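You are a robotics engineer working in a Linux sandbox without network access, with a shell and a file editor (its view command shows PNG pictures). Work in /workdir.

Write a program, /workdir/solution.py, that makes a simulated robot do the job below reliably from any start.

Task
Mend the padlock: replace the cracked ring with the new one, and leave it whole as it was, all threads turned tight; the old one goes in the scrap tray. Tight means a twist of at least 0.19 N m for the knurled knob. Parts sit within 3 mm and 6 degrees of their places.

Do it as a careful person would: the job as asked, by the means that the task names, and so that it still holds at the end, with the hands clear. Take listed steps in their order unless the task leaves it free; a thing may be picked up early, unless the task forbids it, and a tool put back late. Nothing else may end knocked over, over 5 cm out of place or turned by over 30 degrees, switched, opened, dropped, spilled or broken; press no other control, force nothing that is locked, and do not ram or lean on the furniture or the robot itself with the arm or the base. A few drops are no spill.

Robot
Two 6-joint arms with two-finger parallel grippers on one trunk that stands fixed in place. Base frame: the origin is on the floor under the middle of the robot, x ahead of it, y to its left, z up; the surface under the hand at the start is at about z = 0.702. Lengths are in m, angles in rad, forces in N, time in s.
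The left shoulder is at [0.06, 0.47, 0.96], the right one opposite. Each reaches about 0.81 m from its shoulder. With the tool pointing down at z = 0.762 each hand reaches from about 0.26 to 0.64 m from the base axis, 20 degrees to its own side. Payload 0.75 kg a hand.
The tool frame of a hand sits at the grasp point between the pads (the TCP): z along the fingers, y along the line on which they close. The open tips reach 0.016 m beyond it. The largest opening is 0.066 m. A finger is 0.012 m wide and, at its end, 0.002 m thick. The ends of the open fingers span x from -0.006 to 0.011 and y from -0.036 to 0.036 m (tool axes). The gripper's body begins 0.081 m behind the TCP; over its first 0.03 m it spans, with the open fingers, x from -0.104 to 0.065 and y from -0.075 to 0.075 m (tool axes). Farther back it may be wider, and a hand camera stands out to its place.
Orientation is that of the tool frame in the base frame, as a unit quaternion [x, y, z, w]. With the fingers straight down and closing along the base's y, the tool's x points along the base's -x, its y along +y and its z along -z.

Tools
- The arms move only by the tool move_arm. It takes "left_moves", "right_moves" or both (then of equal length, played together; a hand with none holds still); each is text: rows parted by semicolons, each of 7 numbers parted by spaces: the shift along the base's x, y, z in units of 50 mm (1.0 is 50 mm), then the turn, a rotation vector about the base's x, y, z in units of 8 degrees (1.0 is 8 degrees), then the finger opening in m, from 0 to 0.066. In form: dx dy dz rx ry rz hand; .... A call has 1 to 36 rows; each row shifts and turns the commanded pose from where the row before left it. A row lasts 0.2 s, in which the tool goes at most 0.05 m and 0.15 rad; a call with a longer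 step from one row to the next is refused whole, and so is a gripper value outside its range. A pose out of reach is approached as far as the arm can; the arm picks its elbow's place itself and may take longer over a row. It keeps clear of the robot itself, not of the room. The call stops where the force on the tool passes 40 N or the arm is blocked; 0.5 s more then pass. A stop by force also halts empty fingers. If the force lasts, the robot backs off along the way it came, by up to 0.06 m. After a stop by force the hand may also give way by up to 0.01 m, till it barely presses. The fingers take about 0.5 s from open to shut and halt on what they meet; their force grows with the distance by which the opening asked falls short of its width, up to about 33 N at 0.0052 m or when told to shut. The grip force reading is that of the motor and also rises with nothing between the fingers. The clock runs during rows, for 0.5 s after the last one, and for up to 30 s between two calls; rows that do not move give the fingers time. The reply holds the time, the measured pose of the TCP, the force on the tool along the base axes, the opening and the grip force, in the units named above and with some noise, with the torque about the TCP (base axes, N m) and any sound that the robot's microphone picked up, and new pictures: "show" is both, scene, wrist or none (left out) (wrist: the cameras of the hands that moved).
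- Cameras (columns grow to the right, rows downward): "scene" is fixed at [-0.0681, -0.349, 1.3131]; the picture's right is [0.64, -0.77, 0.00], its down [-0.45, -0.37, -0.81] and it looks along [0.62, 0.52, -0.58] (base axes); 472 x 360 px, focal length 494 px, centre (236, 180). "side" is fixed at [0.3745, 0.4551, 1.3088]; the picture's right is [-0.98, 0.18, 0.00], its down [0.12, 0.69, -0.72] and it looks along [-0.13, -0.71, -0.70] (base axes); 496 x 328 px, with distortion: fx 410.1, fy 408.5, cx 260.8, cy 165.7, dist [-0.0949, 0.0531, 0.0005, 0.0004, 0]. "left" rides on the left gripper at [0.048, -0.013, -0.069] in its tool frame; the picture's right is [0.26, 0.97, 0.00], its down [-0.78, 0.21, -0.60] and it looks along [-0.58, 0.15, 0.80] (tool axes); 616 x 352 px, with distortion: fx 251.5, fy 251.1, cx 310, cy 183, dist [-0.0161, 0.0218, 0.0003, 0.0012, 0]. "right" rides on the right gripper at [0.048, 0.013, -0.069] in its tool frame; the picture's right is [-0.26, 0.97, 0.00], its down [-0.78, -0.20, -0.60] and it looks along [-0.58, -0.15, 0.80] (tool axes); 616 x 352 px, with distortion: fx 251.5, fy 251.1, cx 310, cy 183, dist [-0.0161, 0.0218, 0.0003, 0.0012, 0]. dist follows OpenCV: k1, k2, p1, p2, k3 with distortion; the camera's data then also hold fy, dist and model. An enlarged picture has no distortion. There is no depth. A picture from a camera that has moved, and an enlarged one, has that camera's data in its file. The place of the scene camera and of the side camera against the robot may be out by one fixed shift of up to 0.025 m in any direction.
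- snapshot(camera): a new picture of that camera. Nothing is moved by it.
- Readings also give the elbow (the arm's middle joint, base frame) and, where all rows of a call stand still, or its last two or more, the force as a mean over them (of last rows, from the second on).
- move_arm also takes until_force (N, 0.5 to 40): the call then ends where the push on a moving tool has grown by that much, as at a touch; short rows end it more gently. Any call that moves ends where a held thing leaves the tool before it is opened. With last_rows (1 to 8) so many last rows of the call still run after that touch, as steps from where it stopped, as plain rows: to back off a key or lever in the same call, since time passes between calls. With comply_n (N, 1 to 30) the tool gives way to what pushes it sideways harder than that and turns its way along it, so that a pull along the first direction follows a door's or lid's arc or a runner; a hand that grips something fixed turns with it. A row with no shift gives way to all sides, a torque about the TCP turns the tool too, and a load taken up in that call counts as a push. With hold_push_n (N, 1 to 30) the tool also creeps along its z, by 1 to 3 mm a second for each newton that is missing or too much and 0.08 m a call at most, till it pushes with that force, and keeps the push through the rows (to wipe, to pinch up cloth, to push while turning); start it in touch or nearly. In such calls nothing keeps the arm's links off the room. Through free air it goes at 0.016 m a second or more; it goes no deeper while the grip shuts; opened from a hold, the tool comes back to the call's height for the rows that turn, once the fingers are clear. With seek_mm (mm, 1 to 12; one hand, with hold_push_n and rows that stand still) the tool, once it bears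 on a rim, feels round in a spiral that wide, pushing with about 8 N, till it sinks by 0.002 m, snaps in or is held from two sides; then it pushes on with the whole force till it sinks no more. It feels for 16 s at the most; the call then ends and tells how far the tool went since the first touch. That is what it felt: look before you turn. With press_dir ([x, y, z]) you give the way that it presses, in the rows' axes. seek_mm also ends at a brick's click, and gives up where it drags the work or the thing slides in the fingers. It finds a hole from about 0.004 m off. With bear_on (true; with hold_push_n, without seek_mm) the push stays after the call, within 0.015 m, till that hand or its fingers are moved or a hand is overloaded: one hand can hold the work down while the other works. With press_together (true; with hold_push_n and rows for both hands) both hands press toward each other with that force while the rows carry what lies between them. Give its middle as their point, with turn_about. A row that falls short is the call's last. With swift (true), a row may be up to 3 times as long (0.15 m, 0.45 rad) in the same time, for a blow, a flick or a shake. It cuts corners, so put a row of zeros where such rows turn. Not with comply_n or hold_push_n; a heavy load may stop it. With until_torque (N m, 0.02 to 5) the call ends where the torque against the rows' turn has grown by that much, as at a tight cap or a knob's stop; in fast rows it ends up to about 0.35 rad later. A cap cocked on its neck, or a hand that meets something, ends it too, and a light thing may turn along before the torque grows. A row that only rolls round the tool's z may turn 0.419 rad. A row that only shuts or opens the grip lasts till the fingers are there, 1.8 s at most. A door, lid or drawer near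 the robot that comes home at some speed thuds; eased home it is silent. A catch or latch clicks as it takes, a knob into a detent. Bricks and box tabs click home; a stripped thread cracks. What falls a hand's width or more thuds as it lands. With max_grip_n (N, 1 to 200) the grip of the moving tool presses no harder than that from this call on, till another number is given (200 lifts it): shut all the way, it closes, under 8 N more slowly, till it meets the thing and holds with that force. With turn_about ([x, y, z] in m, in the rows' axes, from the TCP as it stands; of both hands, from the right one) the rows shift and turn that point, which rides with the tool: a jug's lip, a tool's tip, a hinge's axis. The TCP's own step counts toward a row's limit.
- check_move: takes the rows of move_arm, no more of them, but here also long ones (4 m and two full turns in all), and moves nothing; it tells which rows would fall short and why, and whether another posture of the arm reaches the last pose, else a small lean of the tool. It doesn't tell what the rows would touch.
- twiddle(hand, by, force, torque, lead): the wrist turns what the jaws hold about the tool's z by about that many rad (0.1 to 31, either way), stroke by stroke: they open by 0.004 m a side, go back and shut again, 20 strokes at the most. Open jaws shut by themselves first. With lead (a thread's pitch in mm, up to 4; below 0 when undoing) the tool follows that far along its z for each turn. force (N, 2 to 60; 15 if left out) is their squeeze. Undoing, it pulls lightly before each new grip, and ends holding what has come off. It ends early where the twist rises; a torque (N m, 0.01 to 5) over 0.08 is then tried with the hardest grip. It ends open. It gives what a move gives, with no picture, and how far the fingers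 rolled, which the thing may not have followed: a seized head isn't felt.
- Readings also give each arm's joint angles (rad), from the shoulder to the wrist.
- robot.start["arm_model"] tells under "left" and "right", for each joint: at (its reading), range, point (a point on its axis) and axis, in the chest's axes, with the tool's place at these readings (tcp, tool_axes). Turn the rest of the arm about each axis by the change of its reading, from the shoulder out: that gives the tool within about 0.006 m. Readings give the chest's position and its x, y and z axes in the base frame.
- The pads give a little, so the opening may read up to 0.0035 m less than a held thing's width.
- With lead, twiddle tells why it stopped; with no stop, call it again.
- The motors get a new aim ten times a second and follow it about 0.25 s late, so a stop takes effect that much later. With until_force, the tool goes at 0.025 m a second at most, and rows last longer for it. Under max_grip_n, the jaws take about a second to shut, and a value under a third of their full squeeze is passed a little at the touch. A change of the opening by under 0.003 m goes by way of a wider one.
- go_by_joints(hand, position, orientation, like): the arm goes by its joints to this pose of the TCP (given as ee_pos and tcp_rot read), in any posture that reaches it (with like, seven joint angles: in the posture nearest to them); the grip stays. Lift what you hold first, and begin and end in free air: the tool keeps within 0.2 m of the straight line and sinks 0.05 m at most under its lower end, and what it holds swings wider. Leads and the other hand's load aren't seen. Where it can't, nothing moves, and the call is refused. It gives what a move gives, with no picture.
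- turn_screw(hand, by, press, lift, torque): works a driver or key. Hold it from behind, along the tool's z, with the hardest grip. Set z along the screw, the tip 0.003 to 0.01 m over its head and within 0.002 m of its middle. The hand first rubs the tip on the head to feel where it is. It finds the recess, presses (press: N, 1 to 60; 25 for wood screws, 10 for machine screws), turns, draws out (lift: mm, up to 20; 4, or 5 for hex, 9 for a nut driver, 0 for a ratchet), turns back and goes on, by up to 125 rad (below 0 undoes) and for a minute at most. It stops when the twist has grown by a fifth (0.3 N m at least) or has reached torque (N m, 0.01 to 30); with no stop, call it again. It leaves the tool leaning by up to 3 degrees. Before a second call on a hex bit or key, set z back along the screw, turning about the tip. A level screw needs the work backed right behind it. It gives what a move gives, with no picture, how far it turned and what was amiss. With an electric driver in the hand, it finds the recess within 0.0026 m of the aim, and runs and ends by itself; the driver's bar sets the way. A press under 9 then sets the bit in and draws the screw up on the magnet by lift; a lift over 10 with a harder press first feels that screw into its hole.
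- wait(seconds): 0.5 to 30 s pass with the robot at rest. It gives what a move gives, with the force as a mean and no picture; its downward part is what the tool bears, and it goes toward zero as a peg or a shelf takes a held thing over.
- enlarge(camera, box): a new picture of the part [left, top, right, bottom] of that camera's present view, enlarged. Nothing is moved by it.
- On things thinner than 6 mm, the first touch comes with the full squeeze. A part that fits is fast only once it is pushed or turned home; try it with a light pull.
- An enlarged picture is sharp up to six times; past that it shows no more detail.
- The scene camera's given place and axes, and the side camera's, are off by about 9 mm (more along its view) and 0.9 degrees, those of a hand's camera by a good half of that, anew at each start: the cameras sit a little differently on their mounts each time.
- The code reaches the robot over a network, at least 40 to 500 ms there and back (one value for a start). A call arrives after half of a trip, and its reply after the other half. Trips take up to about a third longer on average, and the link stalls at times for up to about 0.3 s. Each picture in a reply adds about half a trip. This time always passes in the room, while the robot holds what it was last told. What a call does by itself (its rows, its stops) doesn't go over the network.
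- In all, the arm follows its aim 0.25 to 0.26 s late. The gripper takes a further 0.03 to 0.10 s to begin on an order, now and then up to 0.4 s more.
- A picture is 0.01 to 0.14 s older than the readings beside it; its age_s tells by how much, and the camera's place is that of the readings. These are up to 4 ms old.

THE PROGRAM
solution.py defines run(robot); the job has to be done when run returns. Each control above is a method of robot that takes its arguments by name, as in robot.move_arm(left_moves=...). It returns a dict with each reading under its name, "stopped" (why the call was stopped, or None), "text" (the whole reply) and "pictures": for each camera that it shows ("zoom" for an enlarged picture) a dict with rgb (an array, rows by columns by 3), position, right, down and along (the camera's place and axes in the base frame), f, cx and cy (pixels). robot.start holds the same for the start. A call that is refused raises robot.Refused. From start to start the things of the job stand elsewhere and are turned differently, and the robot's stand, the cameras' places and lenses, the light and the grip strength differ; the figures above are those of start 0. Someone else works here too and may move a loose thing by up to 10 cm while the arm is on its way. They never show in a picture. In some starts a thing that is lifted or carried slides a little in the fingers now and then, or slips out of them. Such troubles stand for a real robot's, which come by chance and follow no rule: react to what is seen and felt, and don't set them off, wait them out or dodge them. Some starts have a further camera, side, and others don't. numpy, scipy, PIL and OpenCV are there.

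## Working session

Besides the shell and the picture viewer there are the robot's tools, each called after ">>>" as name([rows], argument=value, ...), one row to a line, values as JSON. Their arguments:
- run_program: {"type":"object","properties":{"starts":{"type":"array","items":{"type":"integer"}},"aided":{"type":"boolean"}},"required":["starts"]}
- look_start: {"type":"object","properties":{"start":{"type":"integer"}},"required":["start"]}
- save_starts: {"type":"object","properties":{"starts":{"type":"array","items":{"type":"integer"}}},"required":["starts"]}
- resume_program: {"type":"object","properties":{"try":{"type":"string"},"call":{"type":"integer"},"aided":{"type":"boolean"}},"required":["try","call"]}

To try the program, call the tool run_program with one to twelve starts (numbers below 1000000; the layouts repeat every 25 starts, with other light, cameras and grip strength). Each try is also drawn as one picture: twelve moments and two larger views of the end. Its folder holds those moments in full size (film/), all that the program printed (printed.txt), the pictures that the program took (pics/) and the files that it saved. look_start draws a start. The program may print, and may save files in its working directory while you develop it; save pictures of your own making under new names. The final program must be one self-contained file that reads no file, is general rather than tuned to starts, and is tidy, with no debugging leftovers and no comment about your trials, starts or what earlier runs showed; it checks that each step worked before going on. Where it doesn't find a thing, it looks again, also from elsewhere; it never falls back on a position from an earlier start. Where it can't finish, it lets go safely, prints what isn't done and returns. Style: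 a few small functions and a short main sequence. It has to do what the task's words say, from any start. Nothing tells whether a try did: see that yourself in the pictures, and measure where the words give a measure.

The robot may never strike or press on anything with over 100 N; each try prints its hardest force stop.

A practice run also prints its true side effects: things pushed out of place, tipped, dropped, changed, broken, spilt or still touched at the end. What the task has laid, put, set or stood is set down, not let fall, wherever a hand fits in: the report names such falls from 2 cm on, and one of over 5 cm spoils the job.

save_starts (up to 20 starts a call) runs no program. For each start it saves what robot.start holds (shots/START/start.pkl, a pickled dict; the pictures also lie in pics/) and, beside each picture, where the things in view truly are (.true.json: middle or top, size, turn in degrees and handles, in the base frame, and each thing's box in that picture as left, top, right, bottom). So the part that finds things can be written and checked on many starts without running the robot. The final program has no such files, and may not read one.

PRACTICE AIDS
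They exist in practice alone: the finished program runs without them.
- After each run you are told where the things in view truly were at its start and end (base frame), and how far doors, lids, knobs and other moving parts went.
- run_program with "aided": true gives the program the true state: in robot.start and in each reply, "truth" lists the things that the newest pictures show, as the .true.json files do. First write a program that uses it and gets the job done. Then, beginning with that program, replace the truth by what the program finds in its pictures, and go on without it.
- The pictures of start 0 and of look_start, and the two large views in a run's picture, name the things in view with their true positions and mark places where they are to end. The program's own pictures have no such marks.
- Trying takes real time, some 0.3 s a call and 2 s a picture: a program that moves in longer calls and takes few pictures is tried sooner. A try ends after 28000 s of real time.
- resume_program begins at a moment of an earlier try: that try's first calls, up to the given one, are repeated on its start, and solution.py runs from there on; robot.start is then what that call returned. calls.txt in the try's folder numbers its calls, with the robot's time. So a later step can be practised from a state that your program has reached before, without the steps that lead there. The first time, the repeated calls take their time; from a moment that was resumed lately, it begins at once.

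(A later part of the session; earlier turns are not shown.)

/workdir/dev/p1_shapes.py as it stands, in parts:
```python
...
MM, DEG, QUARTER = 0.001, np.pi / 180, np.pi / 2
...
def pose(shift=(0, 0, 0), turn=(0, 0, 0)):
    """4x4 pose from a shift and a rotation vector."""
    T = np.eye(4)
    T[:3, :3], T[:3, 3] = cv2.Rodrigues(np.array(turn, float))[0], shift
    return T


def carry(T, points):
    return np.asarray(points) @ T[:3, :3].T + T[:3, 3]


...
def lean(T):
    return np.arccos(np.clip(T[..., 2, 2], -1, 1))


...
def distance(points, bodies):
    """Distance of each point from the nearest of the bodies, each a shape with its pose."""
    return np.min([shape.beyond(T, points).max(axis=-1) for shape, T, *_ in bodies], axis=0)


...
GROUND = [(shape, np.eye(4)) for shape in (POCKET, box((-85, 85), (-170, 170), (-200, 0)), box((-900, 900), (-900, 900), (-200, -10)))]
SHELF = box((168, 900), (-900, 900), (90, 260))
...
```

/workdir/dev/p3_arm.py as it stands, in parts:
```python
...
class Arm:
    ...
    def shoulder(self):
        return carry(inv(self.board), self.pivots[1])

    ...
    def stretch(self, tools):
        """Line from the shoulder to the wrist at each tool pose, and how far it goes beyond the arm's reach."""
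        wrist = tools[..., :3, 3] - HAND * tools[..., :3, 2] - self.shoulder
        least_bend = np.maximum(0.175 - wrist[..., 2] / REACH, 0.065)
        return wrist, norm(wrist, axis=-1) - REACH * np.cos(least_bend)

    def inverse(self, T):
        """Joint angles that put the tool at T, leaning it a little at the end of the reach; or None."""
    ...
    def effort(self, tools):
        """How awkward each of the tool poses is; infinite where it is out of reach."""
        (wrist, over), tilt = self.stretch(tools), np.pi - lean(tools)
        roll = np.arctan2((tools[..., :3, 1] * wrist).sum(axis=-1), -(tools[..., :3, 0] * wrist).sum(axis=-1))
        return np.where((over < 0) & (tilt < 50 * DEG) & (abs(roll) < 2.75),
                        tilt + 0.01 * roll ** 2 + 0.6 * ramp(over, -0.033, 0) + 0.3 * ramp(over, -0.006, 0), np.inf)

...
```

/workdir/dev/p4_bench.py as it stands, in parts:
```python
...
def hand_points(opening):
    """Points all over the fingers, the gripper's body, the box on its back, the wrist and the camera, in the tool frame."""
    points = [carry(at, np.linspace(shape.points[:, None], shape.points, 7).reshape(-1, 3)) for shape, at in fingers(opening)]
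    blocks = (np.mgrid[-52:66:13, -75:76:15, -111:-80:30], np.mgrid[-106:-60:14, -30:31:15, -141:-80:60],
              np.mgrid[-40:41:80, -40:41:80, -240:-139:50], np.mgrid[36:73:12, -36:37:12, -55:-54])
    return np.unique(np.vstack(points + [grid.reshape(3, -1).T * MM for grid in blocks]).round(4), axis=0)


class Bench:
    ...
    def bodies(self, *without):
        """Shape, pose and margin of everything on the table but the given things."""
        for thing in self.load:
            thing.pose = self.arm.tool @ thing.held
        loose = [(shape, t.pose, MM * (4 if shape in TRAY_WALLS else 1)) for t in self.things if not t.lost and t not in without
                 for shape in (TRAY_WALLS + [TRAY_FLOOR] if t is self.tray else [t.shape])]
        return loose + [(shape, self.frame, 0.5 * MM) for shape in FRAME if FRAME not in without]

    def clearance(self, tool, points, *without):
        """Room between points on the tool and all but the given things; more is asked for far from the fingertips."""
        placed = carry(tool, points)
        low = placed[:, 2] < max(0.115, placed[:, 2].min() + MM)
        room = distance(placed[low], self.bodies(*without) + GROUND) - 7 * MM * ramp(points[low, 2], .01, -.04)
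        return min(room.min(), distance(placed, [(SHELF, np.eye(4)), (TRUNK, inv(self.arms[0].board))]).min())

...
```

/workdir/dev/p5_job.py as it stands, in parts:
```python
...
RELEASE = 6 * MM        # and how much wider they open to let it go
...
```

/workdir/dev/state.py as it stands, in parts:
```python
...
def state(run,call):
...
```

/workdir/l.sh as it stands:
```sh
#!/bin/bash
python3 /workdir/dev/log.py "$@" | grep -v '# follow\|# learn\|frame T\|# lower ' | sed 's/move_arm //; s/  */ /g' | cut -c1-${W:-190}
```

```bash
cd /workdir && cat dev/p3_arm.py; cat dev/p1_shapes.py | head -150
```

```text
# ---------------------------------------------------------------- the arm

DOWN = pose(turn=[0, np.pi, 0])
JOINTS = [0, 1, 3, 4, 5, 6]
FRICTION = np.array([4, 13, 6, 2, 2, 7]) * 0.001        # how far each joint trails its aim, rad
DROOP = np.array([0, -21, -10, 0, 0, 0]) * 0.001        # about how far it sags under the arm's weight
GIVE = np.array([0, -4, -1.8, 0, 0, 0]) * 0.001         # and under each newton in the hand
JITTER = np.array([0, .6, -1.3, 0, 1, 0])               # how the joints stray together from one move to the next
REACH = 0.6032                                          # shoulder to wrist
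FIRST_DOUBT = spread(*[.008] * 3, *[.05] * 3, .02, .02, .01, .003, .003, .1, *[.006] * 3, *[.01] * 3)
PUSHED = spread(*[0] * 6, .005, .005, 0, 0, 0, .1, *[0] * 6)
HAND = 0.2                                              # wrist to TCP


def hand(tips, yaw=0.0, tilt=0.0):
    """Pose of a tool that points down with its fingertips at a place and its camera looking along yaw."""
    return pose(tips, [0, 0, yaw]) @ pose(turn=[0, -tilt, 0]) @ DOWN @ pose([-3 * MM, 0, -16 * MM])


def fingers(opening, shapes=FINGERS + KNUCKLES):
    return [(shape, pose([0, opening / 2 * (-1) ** k, 0])) for k, shape in enumerate(shapes)]


class Arm:
    """One arm. From its own pictures it learns 18 errors: of its joints, of the board's pose, of its camera's mount."""

    def __init__(self, robot, name):
        self.robot, self.name = robot, name
        model, chest = robot.start['arm_model'][name], np.array(robot.start['chest position'])
        self.zero, self.limits = np.array(model['at'])[JOINTS], np.array(model['range'])[JOINTS].T
        self.pivots = np.array(model['point'])[JOINTS] + chest
        self.axes = np.array([np.array(model['axis'][j]) / norm(model['axis'][j]) for j in JOINTS])
        self.home = pose(model['tcp'] + chest, Rotation.from_matrix(np.transpose(model['tool_axes'])).as_rotvec())
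        self.leftward = np.r_[0, 0, 0, 0, 0, -np.sign(self.axes[5] @ self.home[:3, 2])]
        self.lens = Picture(robot.start['pictures'][name])
        self.take(robot.start)
        self.rough_mount = inv(self.forward(self.read)[0]) @ self.lens.pose
        self.aim, self.grip, self.burden, self.droop = None, OPEN, 0, DROOP
        self.assume(np.eye(4))

    def assume(self, board):
        """Start learning afresh from a rough pose of the board in the base frame."""
        self.rough_board, self.errors, self.doubt, self.looked = board, np.zeros(18), FIRST_DOUBT, self.read
        self.views, self.viewed = [], []

    @property
    def q(self):
        return self.read + self.errors[:6]

    @property
    def sag(self):
        return self.droop + self.burden * GIVE

    @property
    def board(self):
        """The board's pose in the base frame."""
        return self.rough_board @ pose(self.errors[6:9], self.errors[9:12])

    @property
    def mount(self):
        return self.rough_mount @ pose(self.errors[12:15], self.errors[15:])

    @property
    def tool(self):
        return self.tool_at(self.q)

    @property
    def shoulder(self):
        return carry(inv(self.board), self.pivots[1])

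    def tool_at(self, q):
        return inv(self.board) @ self.forward(q)[0]

    def forward(self, q):
        """Tool pose in the base frame at joint angles q, and the Jacobian there."""
        T, axes, pivots = np.eye(4), [], []
        for axis, pivot, angle in zip(self.axes, self.pivots, q - self.zero):
            axes.append(T[:3, :3] @ axis)
            pivots.append(carry(T, pivot))
            turn = pose(turn=axis * angle)
            turn[:3, 3] = pivot - turn[:3, :3] @ pivot
            T = T @ turn
        T = T @ self.home
        return T, np.hstack([np.cross(axes, T[:3, 3] - pivots), axes]).T

    def stretch(self, tools):
        """Line from the shoulder to the wrist at each tool pose, and how far it goes beyond the arm's reach."""
        wrist = tools[..., :3, 3] - HAND * tools[..., :3, 2] - self.shoulder
        least_bend = np.maximum(0.175 - wrist[..., 2] / REACH, 0.065)
        return wrist, norm(wrist, axis=-1) - REACH * np.cos(least_bend)

    def inverse(self, T):
        """Joint angles that put the tool at T, leaning it a little at the end of the reach; or None."""
        for _ in range(3):
            wrist, over = self.stretch(T)
            T = moved(T, np.r_[0, 0, 0, np.cross(T[:3, 2], wrist) / REACH * np.clip(over, 0, 5 * MM) / HAND])
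        q = np.array([self.zero[0], .5, 1.3, 0, 1.3, 0])
        for _ in range(30):
            now, jacobian = self.forward(q)
            miss = gap(now, self.board @ T)
            if abs(miss).max() < 2e-5:
                return q if (q == np.clip(q, *self.limits * .99)).all() else None
            step = np.linalg.solve(jacobian.T @ jacobian + 1e-6 * np.eye(6), jacobian.T @ miss)
            q = q + step * min(1, 0.5 / abs(step[:5]).max())
            q[2], q[5] = max(q[2], 0.25), (q[5] + np.pi) % (2 * np.pi) - np.pi
        return None

    def reach(self, T):
        q = self.inverse(T)
        if q is None:
            raise Trouble('a pose is out of reach')
        return q

    def effort(self, tools):
        """How awkward each of the tool poses is; infinite where it is out of reach."""
        (wrist, over), tilt = self.stretch(tools), np.pi - lean(tools)
        roll = np.arctan2((tools[..., :3, 1] * wrist).sum(axis=-1), -(tools[..., :3, 0] * wrist).sum(axis=-1))
        return np.where((over < 0) & (tilt < 50 * DEG) & (abs(roll) < 2.75),
                        tilt + 0.01 * roll ** 2 + 0.6 * ramp(over, -0.033, 0) + 0.3 * ramp(over, -0.006, 0), np.inf)

    def take(self, reply):
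        """Take in the readings of a reply; the tool's place refines the joint angles, which come rounded."""
        self.stopped = reply['stopped'] or 'would meet' in reply['text'] and 'the arm would meet the robot'
        self.opening = reply[self.name + '_opening']
        q = np.array(reply[self.name + '_joint angles'])[JOINTS]
        T, jacobian = self.forward(q)
        self.pull, self.twist = -reply[self.name + '_force'][2], -T[:3, 2] @ reply[self.name + '_wrist_torque']
        miss = reply[self.name + '_ee_pos'] - T[:3, 3]
        self.read = q + jacobian[:3].T @ np.linalg.solve(jacobian[:3] @ jacobian[:3].T + 0.005 * np.eye(3), miss)

    def jump(self, q):
        """Go to joint angles through free air by an absolute command, which rids the aim of the errors that rows add up."""
        aim = q - self.errors[:6] + self.sag
        T = self.forward(aim)[0]
        self.take(self.robot.go_by_joints(hand=self.name, position=T[:3, 3].tolist(),
                                          orientation=Rotation.from_matrix(T[:3, :3]).as_quat().tolist(),
                                          like=np.insert(aim, 2, 0).tolist()))
        self.aim = self.read + self.sag if self.stopped else aim
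        if self.stopped:
            raise Trouble(self.stopped)

    def renew_aim(self):
        """Jump on the spot, if the robot allows it here."""
        with contextlib.suppress(self.robot.Refused):
            self.jump(self.q)

    def row(self, a, b):
        """The step from one joint aim to another in the units of move_arm."""
        return gap(self.forward(a)[0], self.forward(b)[0]) / ([.05] * 3 + [8 * DEG] * 3)

    def stages(self, a, b):
        """Joint aims that lead from a to b in steps short enough for a row."""
        row, rolls = self.row(a, b), abs(b - a)[:5].max() < 1e-9
        return np.linspace(a, b, int(max(norm(row[:3]) / 0.7, norm(row[3:]) / (2.99 if rolls else 1))) + 2)[1:]

    def send(self, aims, **options):
        """Command a series of joint aims."""
        aims = [q for a, b in zip([self.aim, *aims], aims) for q in self.stages(a, b)]
        for first in range(0, len(aims), 36):
            chunk = [self.aim] + aims[first:first + 36]
            text = '; '.join(' '.join('%.5f' % v for v in (*self.row(a, b), self.grip)) for a, b in zip(chunk, chunk[1:]))
            self.take(self.robot.move_arm(**{self.name + '_moves': text}, **options))
            self.aim = self.read + self.sag if self.stopped else chunk[-1]
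            if self.stopped and 'torque grew' in self.stopped:
                return
            if self.stopped:
                raise Trouble(self.stopped)

    def follow(self, path, free=True):
        """Go along a series of joint angles, leading each joint by its sag and friction. Free moves teach the sag."""
        steps = np.diff([self.q, *path], axis=0)
        leads = np.sign(steps) * FRICTION * (abs(steps) * len(path) > 0.002)
        self.send(path + leads - self.errors[:6] + self.sag)
        if free and norm(gap(self.tool, self.tool_at(path[-1])) * [1, 1, 1, .1, .1, .1]) > 0.025:
            raise Trouble('the %s arm is held up' % self.name)
        if free:
            lag = self.aim - self.read - self.sag
            lag -= np.clip(lag - (lag - leads[-1])[4] * JITTER, -FRICTION, FRICTION)
            self.droop = np.clip(self.droop + lag / 4, DROOP - 0.012, DROOP + 0.012)
        NOTE('follow', miss=gap(self.tool, self.tool_at(path[-1])), err=path[-1] - self.q, sag=self.sag)  #dev

    def glide(self, T, speed=0.05, free=True):
        """Take the tool straight to T."""
        start = self.tool
        way = gap(start, T)
        count = int(max(norm(way[:3]) / (0.2 * speed), norm(way[3:]) / 0.1)) + 2
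        self.follow([self.reach(moved(start, way * (k + 1) / count)) for k in range(count)], free)

    def small_step(self, miss):
        """Joint step that takes out a small miss with shoulder and wrist, leaning the tool, as the other joints stray more.

        The elbow only bends back where the arm is overstretched."""
        jacobian = self.forward(self.q)[1][[0, 1, 2, 5]]
        step = np.r_[0, 0, 0.06 * ramp(self.stretch(self.tool)[1], 0, 3 * MM), 0, 0, 0]
        wanted = np.r_[self.board[:3, :3] @ miss[:3], miss[5]] - jacobian @ step
        step[[1, 3, 4, 5]] = np.linalg.solve(jacobian[:, [1, 3, 4, 5]], wanted)
        return step.clip(-.08, .08)

    def nudge(self, miss, free=True):
        self.follow(self.q + np.outer([0.5, 1], self.small_step(miss)), free)

    def stir(self, T, radius):
        """Press down and feel round over the place of T in a spiral, out and back."""
        miss = gap(self.tool, T) * [1, 1, 0, 0, 0, 1]
        spiral = [radius * np.sin(a / 4) * np.r_[np.cos(a), np.sin(a), 0, 0, 0, 0] for a in np.linspace(0, 4 * np.pi, 17)]
        self.send([self.read + self.sag - 5 * GIVE + self.small_step(miss + offset) for offset in spiral])

    def settle(self, T, within=1.2 * MM, level=2.5 * MM):
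        """Take the tool straight to T and go on correcting till it is that near, sideways and in height."""
        for tries in range(14):
            miss, ease = gap(self.tool, T), 1 + 0.1 * max(tries - 4, 0)
            NOTE('settle', miss=miss)  #dev
            miss[2] *= abs(miss[2]) > level * ease
            if norm(miss[3:5]) > 2 * DEG * ease or norm(miss * [1, 1, .5, 0, 0, .06]) > 6 * MM:
                self.glide(T)
            elif miss[2] or norm(miss * [1, 1, 0, 0, 0, .02]) > within * ease:
                self.nudge(miss)
            else:
                return
        if norm(gap(self.tool, T)[:3]) > 4 * MM:
            raise Trouble('something is in the way of the hand')

    def lower(self, T):
        """Feel down to T in short steps, stopping at what is in the way; gives the height that is left."""
        for height in np.arange(-1.5 * MM, self.tool[2, 3] - T[2, 3] - MM, 4 * MM)[::-1]:
            self.nudge(gap(self.tool, raised(T, height)), free=False)
            NOTE('lower', miss=gap(self.tool, raised(T, height)), pull=self.pull)  #dev
            if self.tool[2, 3] - T[2, 3] > height + 2.5 * MM and self.pull < -2.5:
                break
        NOTE('lowered', miss=gap(self.tool, T))  #dev
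        return self.tool[2, 3] - T[2, 3]

    def roll(self, turn, pace=0.41, pressing=False, **options):
        """Roll the wrist to the left, by pace in each row, with the other joints at ease unless pressing."""
        aim = self.aim if pressing else self.read + self.sag
        self.send(np.linspace(aim, aim + turn * self.leftward, int(abs(turn) / pace) + 2), **options)

        self.grip, self.burden = opening, 0
        self.send([self.aim])

    def picture(self, at=None, zoom=1.0):
        """A picture from the hand, enlarged round the point at; it is taken again if the arm has crept since its reading."""
        size = self.lens.size
        self.lens.pose = self.tool @ self.mount
        middle = size / 2 if at is None else self.lens.project(at)
        corner = np.clip(middle - size / zoom / 2, 0, size - size / zoom)
        box = [int(v) for v in np.r_[corner, corner + size / zoom]]
        for _ in range(3):
            pic = Picture(self.robot.enlarge(camera=self.name, box=box)['pictures']['zoom'])
            if abs(gap(self.forward(self.read)[0] @ self.rough_mount, pic.pose)[2]) < 1.3 * MM:
                break
            self.take(self.robot.wait(seconds=0.5))
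        pic.read, pic.opening = self.read, self.opening
        return self.posed(pic)

    def posed(self, pic, bodies=()):
        """The picture with its camera's pose and the fingers in its view as they are now believed to have been."""
        tool = self.tool_at(pic.read + self.errors[:6])
        margin = MM + 1.5 * np.sqrt(self.doubt[12, 12])
        pic.pose, pic.bodies = tool @ self.mount, [(s, tool @ at, margin) for s, at in fingers(pic.opening)] + list(bodies)
        return pic

    def learn(self, pic, pieces, eye, reach, scatter, least_share=0.7):
        """Correct the errors by a thing's edges, tried from scattered guesses; eye() is the camera's pose against it."""
        errors, effect = self.errors, []
        pic.pose = eye()
        for self.errors in errors + 1e-5 * np.eye(18):
            effect.append(gap(np.eye(4), pic.pose @ inv(eye())) / 1e-5)
        self.errors, effect = errors, np.transpose(effect)
        doubt = effect @ self.doubt @ effect.T + spread(*[0.1 * MM] * 3, *[0.001] * 3)
        shifts = {0, -scatter, scatter}
        fits = [fit(pic, pieces, np.eye(4), doubt, reach, np.r_[x, y, 0, 0, 0, 0]) for x in shifts for y in shifts]
        step, left, share = max(fits, key=lambda found: found[2])
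        NOTE('learn', step=step, share=share)  #dev
        if share > least_share:
            gain = self.doubt @ effect.T @ inv(doubt)
            self.errors, self.doubt = errors + gain @ step, self.doubt - gain @ (doubt - left) @ gain.T
        return share > least_share

    def sight_board(self, pic, bodies, reach=8, scatter=0.0, least_share=0.7):
        travel = min(abs(pic.read - self.looked).max(), 1)
        self.doubt = self.doubt + spread(.002, .003, .003, .004, .004, .004, *[0] * 12) * (0.1 + travel)
        self.looked = pic.read
        return self.learn(self.posed(pic, bodies), [(BOARD if reach > 10 else BOARD_TOP, np.eye(4))],
                          lambda: self.tool_at(pic.read + self.errors[:6]) @ self.mount, reach, scatter, least_share)

    def regain_board(self, pic, bodies):
        """Allow that the board has been pushed or turned, if the picture then shows it very clearly."""
        doubt, self.doubt = self.doubt, self.doubt + PUSHED
        if self.sight_board(pic, bodies, 25, 6 * MM, least_share=0.85):
            return True
        self.doubt = doubt
        return False

    def sight_fingers(self, pic):
        pic.bodies = []
        return self.learn(pic, fingers(pic.opening, FINGERS), lambda: self.mount, 16, 6 * MM)


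"""Mend the letter padlock: knob off, end plate off, change the top ring, end plate on, knob on and tight.

Unless said otherwise, poses are in the board's frame: the origin on its top under the spindle, x toward the pin."""
import contextlib
import functools
import itertools

import cv2
import numpy as np
from numpy.linalg import inv, norm
from scipy.spatial import ConvexHull
from scipy.spatial.transform import Rotation

MM, DEG, QUARTER = 0.001, np.pi / 180, np.pi / 2
OPEN = 0.066


class Trouble(Exception):
    """A step did not work."""


# ---------------------------------------------------------------- poses and shapes

def pose(shift=(0, 0, 0), turn=(0, 0, 0)):
    """4x4 pose from a shift and a rotation vector."""
    T = np.eye(4)
    T[:3, :3], T[:3, 3] = cv2.Rodrigues(np.array(turn, float))[0], shift
    return T


def carry(T, points):
    return np.asarray(points) @ T[:3, :3].T + T[:3, 3]


def gap(a, b):
    """Shift and rotation vector that lead from pose a to pose b."""
    return np.r_[b[:3, 3] - a[:3, 3], Rotation.from_matrix(b[:3, :3] @ a[:3, :3].T).as_rotvec()]


def moved(T, step):
    """Pose T shifted, and turned about its own origin, by a step as gap gives it."""
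    out = pose(turn=step[3:]) @ T
    out[:3, 3] = T[:3, 3] + step[:3]
    return out


def raised(T, height):
    return pose([0, 0, height]) @ T


def spun(angle):
    return pose(turn=[0, 0, angle])


def pitched(angle):
    return pose(turn=[0, angle, 0])


def lean(T):
    return np.arccos(np.clip(T[..., 2, 2], -1, 1))


def spread(*sigmas):
    return np.diag(np.square(sigmas))


def ramp(value, low, high):
    return np.clip((value - low) / (high - low), 0, 1)


def loop(x0, x1, half, radius, z):
    """Outline of a rectangle with rounded corners at height z; sizes in mm."""
    corners = [(x1 - radius, half - radius), (x0 + radius, half - radius),
               (x0 + radius, radius - half), (x1 - radius, radius - half)]
    return np.array([[x + radius * np.cos(a), y + radius * np.sin(a), z] for k, (x, y) in enumerate(corners)
                     for a in np.linspace(k, k + 1, 11) * np.pi / 2]) * MM


def circle(radius, z, x=0):
    return loop(x - radius, x + radius, radius, radius, z)


TINTS = {
    'wood': lambda r, g, b: np.maximum(ramp(r - b, 25, 45) * ramp(g - b - .3 * (r - b), 0, 8) * ramp(g / r, 1.1, 1.03)
                                       * ramp(b / r, .17, .3), ramp(np.minimum(r, g), 185, 205)),
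    'brass': lambda r, g, b: ramp(r, 35, 60) * ramp(g / r, .4, .5) * ramp(g / r, 1.05, .95) * ramp(b / r, .36, .24),
    'blue': lambda r, g, b: ramp(b / g, 1.15, 1.4) * ramp(b / r, 1.05, 1.4),
    'red': lambda r, g, b: ramp(r / g, 1.2, 1.45) * ramp(g - b - .3 * (r - b), 4, -4),
    'steel': lambda r, g, b: ramp(g / r, .5, .62) * ramp(g / r, 1.3, 1.1) * ramp(b / r, .2, .35) * ramp(b / r, 1.4, 1.15),
    'dark': lambda r, g, b: ramp(r, 110, 60),
    'any': lambda r, g, b: 0 * r + .5,
}


class Shape:
    """A convex body, which in pictures may consist of several convex parts.

    Rims are further edges, each with +1 if it shows whole from above, -1 if from below, else 0. Edges are looked for
    only above the given z; on a body with two faces, above means toward the camera."""

    def __init__(self, tint, layers, rims=(), above=-1.0, parts=()):
        self.tint, self.points, self.rims, self.above, self.parts = tint, np.vstack(layers), rims, above, parts or [self]
        self.planes = np.unique(ConvexHull(self.points).equations.round(6), axis=0)
        self.size, self.core = np.ptp(self.points, axis=0), self.points * [0.62, 0.62, 0]

    def beyond(self, T, points):
        """How far each point lies outside each face of the body at pose T."""
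        return carry(inv(T), points) @ self.planes[:, :3].T + self.planes[:, 3]


def distance(points, bodies):
    """Distance of each point from the nearest of the bodies, each a shape with its pose."""
    return np.min([shape.beyond(T, points).max(axis=-1) for shape, T, *_ in bodies], axis=0)


def box(xs, ys, zs):
    return Shape('any', [[[x * MM, y * MM, z * MM] for x in xs for y in ys for z in zs]])


BOARD = Shape('wood', [loop(-85, 85, 170, 0, z) for z in (-10, 0)])
BOARD_TOP = Shape('wood', [BOARD.points], [(loop(-18.5, 56.6, 18.5, 0, 9.5), 1)], above=-0.1 * MM)
POCKET = box((-36, 73), (-36, 36), (-200, 9.5))
GROUND = [(shape, np.eye(4)) for shape in (POCKET, box((-85, 85), (-170, 170), (-200, 0)), box((-900, 900), (-900, 900), (-200, -10)))]
SHELF = box((168, 900), (-900, 900), (90, 260))
TRUNK = box((-900, 168), (-900, 900), (0, 940))     # in the base frame
TRAY = Shape('red', [loop(-x, x, x - 5, r, z) for x, r, z in ((38, 3, -11), (41.5, 5.5, -8.5), (42.7, 8.4, 10.7))])
TRAY_WALLS = [box((39.5 * s, 42.5 * s), (-37.5, 37.5), (-11, 11)) for s in (1, -1)] + [
    box((-42.5, 42.5), (34.5 * s, 37.5 * s), (-11, 11)) for s in (1, -1)]
TRAY_FLOOR = box((-42.5, 42.5), (-37.5, 37.5), (-11, -7))
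STUD_TOP = 79 * MM
FRAME = [Shape('brass', [loop(-17.8, 55.8, 17.8, 11.4, z) for z in (9.5, 12)], above=11 * MM),
         Shape('any', [circle(17.7, 12), circle(17.7, 46.8), circle(16.5, 48)], above=13 * MM),
         Shape('any', [circle(6, z, 44) for z in (12, 61)], above=13 * MM),
         Shape('any', [circle(2.9, z, 44) for z in (61, 69)], above=62 * MM),
         Shape('any', [circle(6, z) for z in (48, 61)], above=49 * MM),
         Shape('any', [circle(3.8, 61), circle(3.8, 77.7), circle(2.7, 79)], above=62 * MM)]
RING = Shape('blue', [circle(r, z * s) for r, z in ((17.7, 4.8), (16.5, 6)) for s in (1, -1)],
             [(circle(r, 4.8 * s)[::way], s) for r, way in ((7.2, 1), (17.7, -1)) for s in (1, -1)], 4 * MM)
LETTERS = [[12, 25, 21, 3, 31, 26, 28, 19, 16, 18],     # A to H round a ring, each as one line (x, y, ...) in a cell of 45 by 28
           [14, 14, 25, 14, 29, 11, 29, 7, 25, 4, 14, 4, 14, 25, 26, 24, 30, 22, 30, 17, 25, 14],
           [30, 8, 27, 4, 19, 4, 14, 8, 14, 19, 19, 25, 26, 25, 31, 21],
           [14, 4, 24, 4, 31, 10, 31, 19, 24, 25, 14, 25, 14, 4],
           [29, 4, 15, 4, 15, 14, 28, 14, 15, 14, 15, 25, 30, 25],
           [29, 4, 16, 4, 16, 16, 29, 16, 16, 16, 16, 26],
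           [30, 7, 25, 4, 19, 4, 13, 9, 13, 20, 18, 24, 25, 24, 31, 22, 31, 16, 25, 16],
           [14, 4, 14, 25, 14, 14, 30, 14, 30, 4, 30, 25]]
PLATE = Shape('brass', [loop(-36.8, 36.8, 17.8, 11.4, z) for z in (-4, 4)],
              [(circle(4.4, 4 * s, x), s) for x in (25, -19) for s in (1, -1)])
HEAD = Shape('any', [circle(r, z) for r, z in ((9.4, -4.6), (13.5, -2.6), (13.5, 7.8), (10.75, 11))],
             [(circle(r, z), up) for r, z, up in ((9.4, -4.6, 0), (13.5, -2.6, 0), (13.5, 7.8, 0), (10.75, 11, 1))])
```

```bash
cd /workdir && ls runs | tail -15; W=150 ./l.sh 036.175 | tail -70; cat dev/state.py
```

```text
035_start172
035_start173
035_start174
036_start175
036_start176
036_start181
036_start183
036_start186
036_start191
036_start193
036_start195
036_start196
036_start197
036_start198
036_start199
228 # letters score=0.7522 next=0.6314 flip=0 turn=0 seen=0.154
228 # STEP step=fit_on thing=new ring
228 # seated miss=[ 0.1 0.4 -0.5][ 0. 0.1 -0. ]
228 # STEP step=fit_on thing=end plate
228 # seated miss=[ 57.6 119. 61.1][-0.1 -0.2 60.1]
232 # inspect thing=end plate step=[ 0.1 -0.1 -0.2][ 0.1 0. -0. ] share=0.848 T=[ -38.7 -118.7 3.7] yaw -59.7 tilt 0.3
232 # pick T=[ -38.7 -118.7 3.7] yaw -59.7 tilt 0.3 tool=[ -40.4 -115.7 17.7] yaw -59.7 tilt 179.7
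232 # settle miss=[ -1.2 -3.1 -31. ][-0.4 0.5 0.2]
233 # settle miss=[-1.1 -1.5 -0. ][-0.4 0.5 0.1]
233 # settle miss=[ -1.1 -1.5 -14.3][-0.4 0.5 0.1]
234 # settle miss=[-0.6 -0.9 -1.5][-0.3 0.4 -0.8]
235 # settle miss=[-1.1 -0.5 -0. ][-0.2 0.5 -0. ]
236 # settle miss=[-0.5 0.1 -0. ][ 0. 0.3 -0. ]
237 # closed miss=[-0. 0.4 -1. ][ 0. 0.1 -0.2] opening=0.0356
238 # lifted pull=4
239 # inspect thing=end plate step=[ 0.3 -0.5 -0.4][-1.5 -0.4 0.2] share=0.8091 T=[ -36.1 -116.6 46. ] yaw -59.2 tilt 1.2
239 # held step=[0.3 0. 1.4][ 2.3 0.7 180. ]
241 430.1 r [0.4262, -0.0992, 0.8012] F [2.6, 3.8, -2.3] M [0.03, 0.0, 0.01] g 0.0 25.4 j3 1.21 j6 -1.85 stopped in row 7 (right hand): the held thing
241 # TROUBLE why=stopped in row 7 (right hand): the held thing left the tool; the commanded pose is now the measured one
241 # STEP step=fit_on thing=end plate
255 # inspect thing=end plate share=0.2002 T=[-16.8 -75.5 34.5] yaw 31.8 tilt 68.4
264 # match thing=brass score=0.7667 T=[ -20. -102.4 4. ] yaw -75.0 tilt 0.0
277 # inspect thing=end plate share=0.8467 T=[ -24.1 -105.2 4. ] yaw -54.1 tilt 0.0
277 # seated miss=[ 43. 105.5 61. ][-0. -0. 54.5]
277 # TROUBLE why=the end plate cannot be reached
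277 # STEP step=fit_on thing=end plate
293 # inspect thing=end plate share=0.7196 T=[ -24.2 -105.4 4. ] yaw -53.8 tilt 0.0
293 # seated miss=[ 43.1 105.9 61. ][-0. -0. 54.2]
293 # TROUBLE why=the end plate cannot be reached
293 # STEP step=fit_on thing=end plate
308 # inspect thing=end plate share=0.8528 T=[ -24.2 -105.4 4. ] yaw -53.7 tilt 0.0
308 # seated miss=[ 43.3 105.6 61. ][-0. -0. 53.7]
308 # TROUBLE why=the end plate cannot be reached
308 # STEP step=fit_on thing=end plate
324 # inspect thing=end plate share=0.7003 T=[ -24.2 -104.8 4. ] yaw -54.1 tilt 0.0
324 # seated miss=[ 43.2 104.8 61. ][ 0. -0. 53.8]
324 # TROUBLE why=the end plate cannot be reached
324 # STEP step=fit_on thing=end plate
339 # inspect thing=end plate share=0.8585 T=[ -24.4 -105.6 4. ] yaw -53.7 tilt 0.0
339 # seated miss=[ 43.5 105.9 61. ][ 0. -0. 53.3]
339 # TROUBLE why=the end plate cannot be reached
339 # STEP step=fit_on thing=end plate
353 # inspect thing=end plate share=0.6897 T=[ -24.3 -105. 4. ] yaw -54.1 tilt 0.0
353 # seated miss=[ 43.4 105.3 61. ][ 0. -0. 54.1]
353 # TROUBLE why=the end plate cannot be reached
353 # STEP step=fit_on thing=end plate
368 # inspect thing=end plate share=0.7557 T=[ -24.8 -105. 4. ] yaw -53.6 tilt 0.0
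368 # seated miss=[ 43.3 105.7 61. ][ 0. -0. 53.6]
368 # TROUBLE why=the end plate cannot be reached
368 # STEP step=fit_on thing=end plate
384 # inspect thing=end plate share=0.7032 T=[ -24.1 -104.9 4. ] yaw -54.2 tilt 0.0
384 # seated miss=[ 43.1 105.3 61. ][ 0. -0. 54.3]
384 # TROUBLE why=the end plate cannot be reached
384 # STEP step=fit_on thing=end plate
400 # inspect thing=end plate share=0.7468 T=[ -24.9 -105.3 4. ] yaw -53.9 tilt 0.0
400 # seated miss=[ 43.8 105.4 61. ][ 0. -0. 54.]
400 # TROUBLE why=the end plate cannot be reached
400 # STEP step=fit_on thing=end plate
415 # inspect thing=end plate share=0.7115 T=[ -24.5 -104.7 4. ] yaw -54.4 tilt 0.0
415 # seated miss=[ 43.6 104.7 61. ][ 0. -0. 54.9]
415 # TROUBLE why=the end plate cannot be reached
415 # STEP step=fit_on thing=end plate
431 # inspect thing=end plate share=0.7411 T=[ -24.4 -105.2 4. ] yaw -54.0 tilt 0.0
431 # seated miss=[ 43.4 105.2 61. ][ 0. -0. 54.1]
431 # TROUBLE why=the end plate cannot be reached
431 # STEP step=fit_on thing=end plate
445 # inspect thing=end plate share=0.7091 T=[ -24.5 -104.6 4. ] yaw -54.2 tilt 0.0
445 # seated miss=[ 43.6 104.8 61. ][ 0. -0. 54.9]
445 # TROUBLE why=the end plate cannot be reached
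445 # STEP step=withdraw thing=
from off import *
import pickle
SH=[BOARD,POCKET,TRAY,RING,PLATE,KNOB]+TRAY_WALLS+[TRAY_FLOOR]+FRAME+FINGERS+KNUCKLES
def state(run,call):
    L=pickle.load(open('/workdir/runs/%s/log.pkl'%run,'rb'));c=0
    for n,k,r in L[1:]:
        if n not in('note','dots','dots0'): c+=1
        if n=='dots0' and c==call and 'step' in k: S=k
    b=Bench(Fake(L[0][2]));b.__dict__.update(S['bench']);b.arm=[a for a in b.arms if a.name==S['arm']][0]
    b.arms.sort(key=lambda a:a.name!=S['arms'][0]['name'])
    for o,d in zip(b.arms+b.things,S['arms']+S['things']): o.__dict__.update(d)
    return b
```

```bash
cd /workdir && export OMP_NUM_THREADS=1 OPENBLAS_NUM_THREADS=1; cat dev/c1.py; cd dev; python3 c1.py 036.175:268,272,277; cd ..; ls v | head; cat runs/036_start175/printed.txt | tail -5
```

```text
import sys;sys.path.insert(0,'/workdir/dev')
from show import *
T=[]
for a in sys.argv[1:]:
    if a[0]=='-': continue
    n,cs=a.split(':');P=pics(load(n))
    T+=[label(p[2],n+':'+str(p[0])) for p in P if str(p[0]) in cs.split(',')]
tile(T,2 if len(T)<5 else 3,sc=1.5 if len(T)<5 else 1)
a.png
b.png
m_left0.png
m_left1.png
m_right0.png
m_right1.png
m_scene0.png
m_scene1.png
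m_side0.png
m_side1.png
Trouble: the end plate cannot be reached
Trouble: the end plate cannot be reached
Trouble: the end plate cannot be reached
Trouble: the end plate cannot be reached
Not done: put the end plate back, screw the knob tight, see that the cracked ring is still in the tray
```

View /workdir/v/a.png

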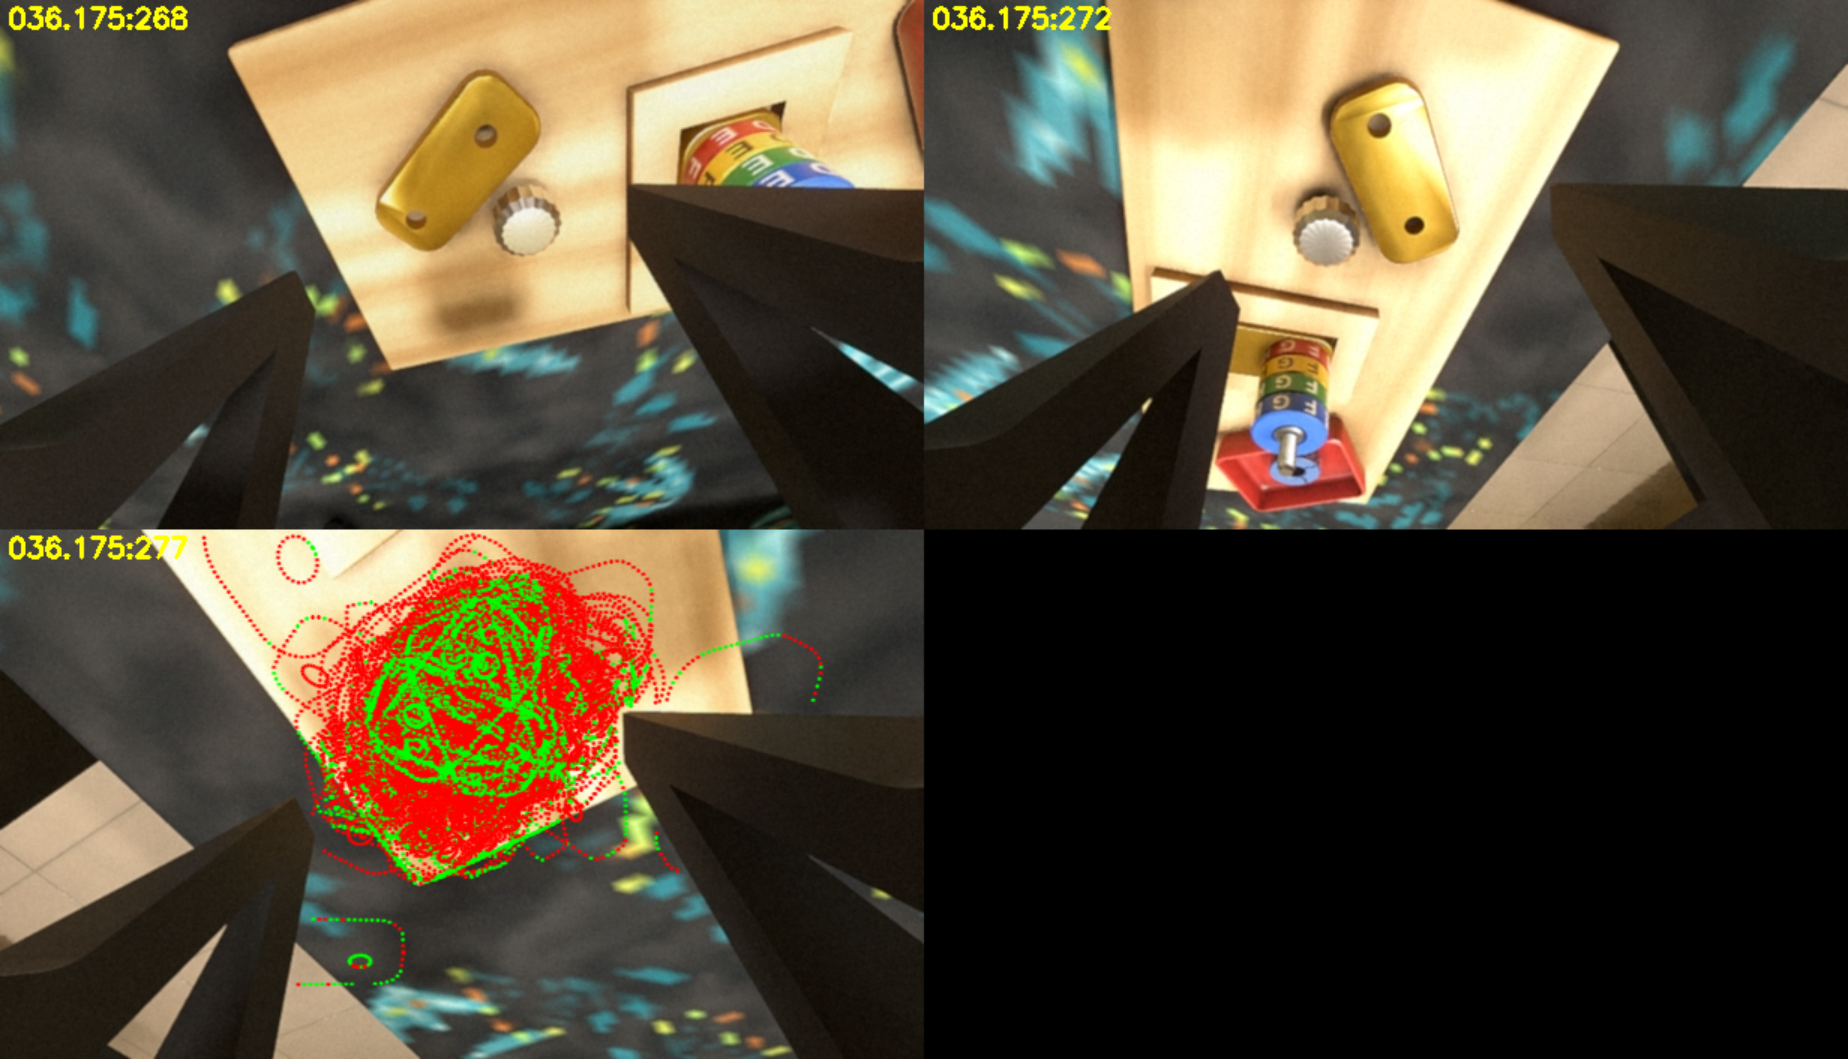

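```bash
cd /workdir && W=150 ./l.sh 036.186 | grep -v -E "settle|lower|loosen|twists" | grep -E "STEP|TROUBLE|new ring|pick|set down" | head -70
```

```text
0 # STEP step=survey thing=
37 # inspect thing=new ring share=0.9196 T=[ 99.1 -41.4 1.6] yaw -48.3 tilt 20.6
37 # STEP step=set_aside thing=knob
131 # set down T=[10. 70. 11.2] yaw -176.9 tilt 1.2 tool=[10. 69.9 19.4] yaw 105.0 tilt 180.0
140 # STEP step=set_aside thing=knob
140 # STEP step=set_aside thing=end plate
144 # pick T=[19.6 0.5 65.4] yaw 1.4 tilt 0.1 tool=[13.5 0.3 79.9] yaw 1.4 tilt 169.9
152 # set down T=[-50. -70. 4.9] yaw -29.9 tilt 1.6 tool=[-55.7 -66.9 18.1] yaw -30.0 tilt 170.0
162 # STEP step=set_aside thing=end plate
162 # STEP step=scrap thing=cracked ring
166 # pick T=[ 0.1 -1.4 54.3] yaw -0.1 tilt 0.1 tool=[-4.4 0.1 68.2] yaw -18.1 tilt 174.9
179 # set down T=[ -9. 133.1 11.5] yaw 123.3 tilt 1.7 tool=[ -7.8 128.5 25. ] yaw 105.0 tilt 175.0
188 # STEP step=scrap thing=cracked ring
188 # STEP step=fit_on thing=new ring
188 # TROUBLE why=the new ring cannot be reached
188 # STEP step=fit_on thing=new ring
206 # inspect thing=new ring share=0.9171 T=[100.2 -41.4 2.5] yaw -49.2 tilt 21.6
206 # TROUBLE why=the new ring cannot be reached
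206 # STEP step=fit_on thing=new ring
224 # inspect thing=new ring share=0.9197 T=[100.9 -41.2 1.6] yaw -48.3 tilt 19.7
224 # TROUBLE why=the new ring cannot be reached
224 # STEP step=fit_on thing=new ring
242 # inspect thing=new ring share=0.9115 T=[ 99.9 -41.8 1.3] yaw 43.9 tilt 21.3
242 # TROUBLE why=the new ring cannot be reached
242 # STEP step=fit_on thing=new ring
274 # inspect thing=new ring share=0.9176 T=[ 99.8 -41.7 1.6] yaw 45.4 tilt 158.1
278 # inspect thing=new ring step=[-0.1 -0.7 1.2][-0. -1.2 1.2] share=0.8763 T=[ 99.7 -42.4 2.8] yaw 113.0 tilt 20.7
278 # pick T=[ 99.7 -42.4 2.8] yaw 113.0 tilt 20.7 tool=[ 95.3 -49.4 17.8] yaw -154.7 tilt 140.4
284 # inspect thing=new ring step=[-0.5 0. 0.8][-0.8 -1.9 1. ] share=0.7219 T=[ 97.4 -43.7 35.6] yaw 114.4 tilt 19.0
286 # set down T=[-60. 10. 8.6] yaw 108.6 tilt 9.2 tool=[-67.9 4.9 21.3] yaw -150.0 tilt 135.0
295 # inspect thing=new ring step=[1.3 0.6 0. ][-0.1 0.1 -0.9] share=0.8781 T=[-58.1 11.7 6. ] yaw 107.3 tilt 0.1
295 # STEP step=fit_on thing=new ring
304 # inspect thing=new ring step=[-0.6 -0.3 0.3][-0.1 0.2 1. ] share=0.9314 T=[-58.7 11.4 6.3] yaw 108.3 tilt 0.4
308 # inspect thing=new ring step=[-0.3 0. -0.1][ 0. 0.1 -0.6] share=0.9332 T=[-59. 11.4 6.2] yaw 107.7 tilt 0.4
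308 # pick T=[-59. 11.4 6.2] yaw 107.7 tilt 0.4 tool=[-56.1 9.4 19.2] yaw 143.7 tilt 179.6
314 # inspect thing=new ring step=[ 1.5 -0.2 -1. ][ 1. -2. -0.1] share=0.8469 T=[-58.6 12.3 40.4] yaw 107.6 tilt 1.8
318 # inspect thing=new ring step=[0.1 0.8 1.3][ 1.8 0.2 -0.4] share=0.8836 T=[ 0.5 1.8 103.2] yaw -0.2 tilt 2.1
335 # inspect thing=new ring step=[-0.8 -0.1 0.4][-0. -0. -0.4] share=0.9287 T=[-0.5 -0.8 54.4] yaw 0.0 tilt 0.1
335 # STEP step=fit_on thing=new ring
335 # STEP step=fit_on thing=end plate
339 # pick T=[-48.8 -72.9 3.5] yaw -30.8 tilt 0.2 tool=[-55.4 -69.1 18. ] yaw -30.8 tilt 164.8
374 # STEP step=fit_on thing=end plate
374 # STEP step=screw_on thing=knob
378 # pick T=[10.4 68.8 11.5] yaw -174.7 tilt 0.1 tool=[10.3 68. 20.5] yaw 83.3 tilt 179.9
395 # STEP step=screw_on thing=knob
540 # STEP step=look_over thing=cracked ring
548 # STEP step=withdraw thing=
```

```bash
cd /workdir/dev && export OMP_NUM_THREADS=1 OPENBLAS_NUM_THREADS=1; cat off.py | head -30; cat > t1.py <<'E'
from state import *
b=state('036_start186',188)
t=b.new;t.lost=False
print(t.pose.round(3))
for arm in b.arms:
    tools=t.pose@t.grasps
    e=arm.effort(tools);ok=np.isfinite(e)
    print(arm.name,arm.shoulder.round(3),ok.sum(),'min over',arm.stretch(tools)[1][np.pi-lean(tools)<50*DEG].min())
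    R=[]
    for T in tools[ok]:
        pts=hand_points(t.shape.size[1]+RELEASE);pl=carry(T,pts)
        R.append((b.clearance(T,pts,t),distance(pl,[(SHELF,np.eye(4))]).min(),distance(pl,GROUND).min(),distance(pl,b.bodies(t)).min(),(np.pi-lean(T))/DEG/1000,arm.stretch(T)[1],(arm.inverse(T) is not None)/1000))
    if R: print((np.array(sorted(R)[::-1][:12])*1000).round(1))
E
python3 t1.py; python3 c1.py 036.186:197,202
```

```text
# offline helpers: load the program's parts with dev hooks
import sys,json;sys.path.insert(0,'/workdir/dev')
from util import *
DOTS=[];NOTES=[]
def NOTE(n,**k): NOTES.append((n,k))
def DEBUG(pic,pixels,good): DOTS.append((pic,pixels,good))
for f in sorted(glob.glob('/workdir/dev/p[0-9]_*.py')): exec(compile(open(f).read(),f,'exec'))
def draw(pic,dots=None,s=1):
    im=cv2.resize(pic.rgb[...,::-1].astype(np.uint8),None,fx=s,fy=s)
    for p,px,good in (dots if dots is not None else [d for d in DOTS if d[0] is pic][-1:]):
        for u,g in zip(px,good): cv2.circle(im,tuple((((u+.5)*s-.5)*8).round().astype(int)),6,(0,255,0) if g else (0,0,255),-1,cv2.LINE_AA,3)
    return im
class Fake:
    def __init__(s,start): s.start=start
def truth(L,name,upto=None):
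    for n,k,r in L[:upto][::-1]:
        for t in r.get('truth') or []:
            if t['name']==name: return t
def shot_truth(s):
    return {t['name']:t for f in sorted(glob.glob(f'/workdir/shots/{s}/pics/*.true.json')) for t in json.load(open(f))['things']}
def yaw(T): return np.degrees(np.arctan2(T[1,0],T[0,0]))
def fmt(T): return '%s yaw %.1f tilt %.1f'%(np.round(T[:3,3]*1000,1),yaw(T),np.degrees(lean(T)))
class Halt(BaseException): pass
class Replay:
    """plays a log back to the program; raises Halt after call `upto`"""
    Refused=RuntimeError
    def __init__(s,L,upto=None):
        s.start=L[0][2];s.calls=[e for e in L[1:] if e[0] not in('note','dots')];s.c=0;s.upto=upto or len(s.calls)
    def __getattr__(s,n):
        def g(**k):
[[-0.373 -0.858  0.352  0.099]
 [ 0.916 -0.4   -0.005 -0.041]
 [ 0.145  0.321  0.936  0.002]
 [ 0.     0.     0.     1.   ]]
left [-0.416  0.421  0.248] 33 min over -0.02788188969285499
[[ -9.7  29.6   3.   -2.7  31.9  -0.3   1. ]
 [-12.1   7.2   1.4  -5.1  43.   -6.4   1. ]
 [-12.8  41.3   2.1  -5.8  35.7  -3.2   1. ]
 [-13.5  19.8  -4.7  -6.5  45.9 -18.7   1. ]
 [-13.7  24.    2.7  -6.7  35.7  -0.1   1. ]
 [-14.   15.7  -7.   -3.5  47.7 -14.3   1. ]
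 [-14.   20.6   1.9  -7.   36.8  -6.5   1. ]
 [-14.3  37.3   2.4  -7.3  36.8  -9.9   1. ]
 [-14.7  17.2   2.5  -7.7  38.  -10.5   1. ]
 [-15.4   4.    3.7  -8.4  34.8  -1.1   1. ]
 [-15.4  49.3  -4.3  -8.4  40.6 -10.    1. ]
 [-15.5   0.7  -8.5  -5.3  44.9  -2.8   1. ]]
right [-0.409 -0.531  0.248] 12 min over -0.014887153541937814
[[ -4.7  28.7   2.   12.9  43.   -5.1   1. ]
 [ -7.7  24.6  -0.7  13.6  44.5  -7.6   1. ]
 [-10.3  45.7  -1.2  -3.3  41.8  -2.1   1. ]
 [-10.7  44.1  -3.7   4.9  46.7  -4.9   1. ]
 [-11.   20.5  -4.   13.4  46.1  -7.3   1. ]
 [-11.6  41.4  -4.6  -3.   43.   -7.6   1. ]
 [-13.4  39.7  -6.4  11.5  47.9 -10.6   1. ]
 [-14.5  16.4  -7.5  18.4  47.9  -4.1   1. ]
 [-16.4  35.   -9.4  13.7  49.3 -13.3   1. ]
 [-20.    6.5 -13.   28.4  49.8  -0.3   1. ]
 [-21.2  53.5 -14.2  -3.3  46.7  -6.4   1. ]
 [-24.4  48.8 -17.4  -3.5  47.9 -12.2   1. ]]Traceback (most recent call last):
  File "/workdir/dev/c1.py", line 8, in <module>
    tile(T,2 if len(T)<5 else 3,sc=1.5 if len(T)<5 else 1)
    ~~~~^^^^^^^^^^^^^^^^^^^^^^^^^^^^^^^^^^^^^^^^^^^^^^^^^^
  File "/workdir/dev/util.py", line 27, in tile
    H=max(t.shape[0] for t in T);W=max(t.shape[1] for t in T);U=[]
ValueError: max() iterable argument is empty
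```

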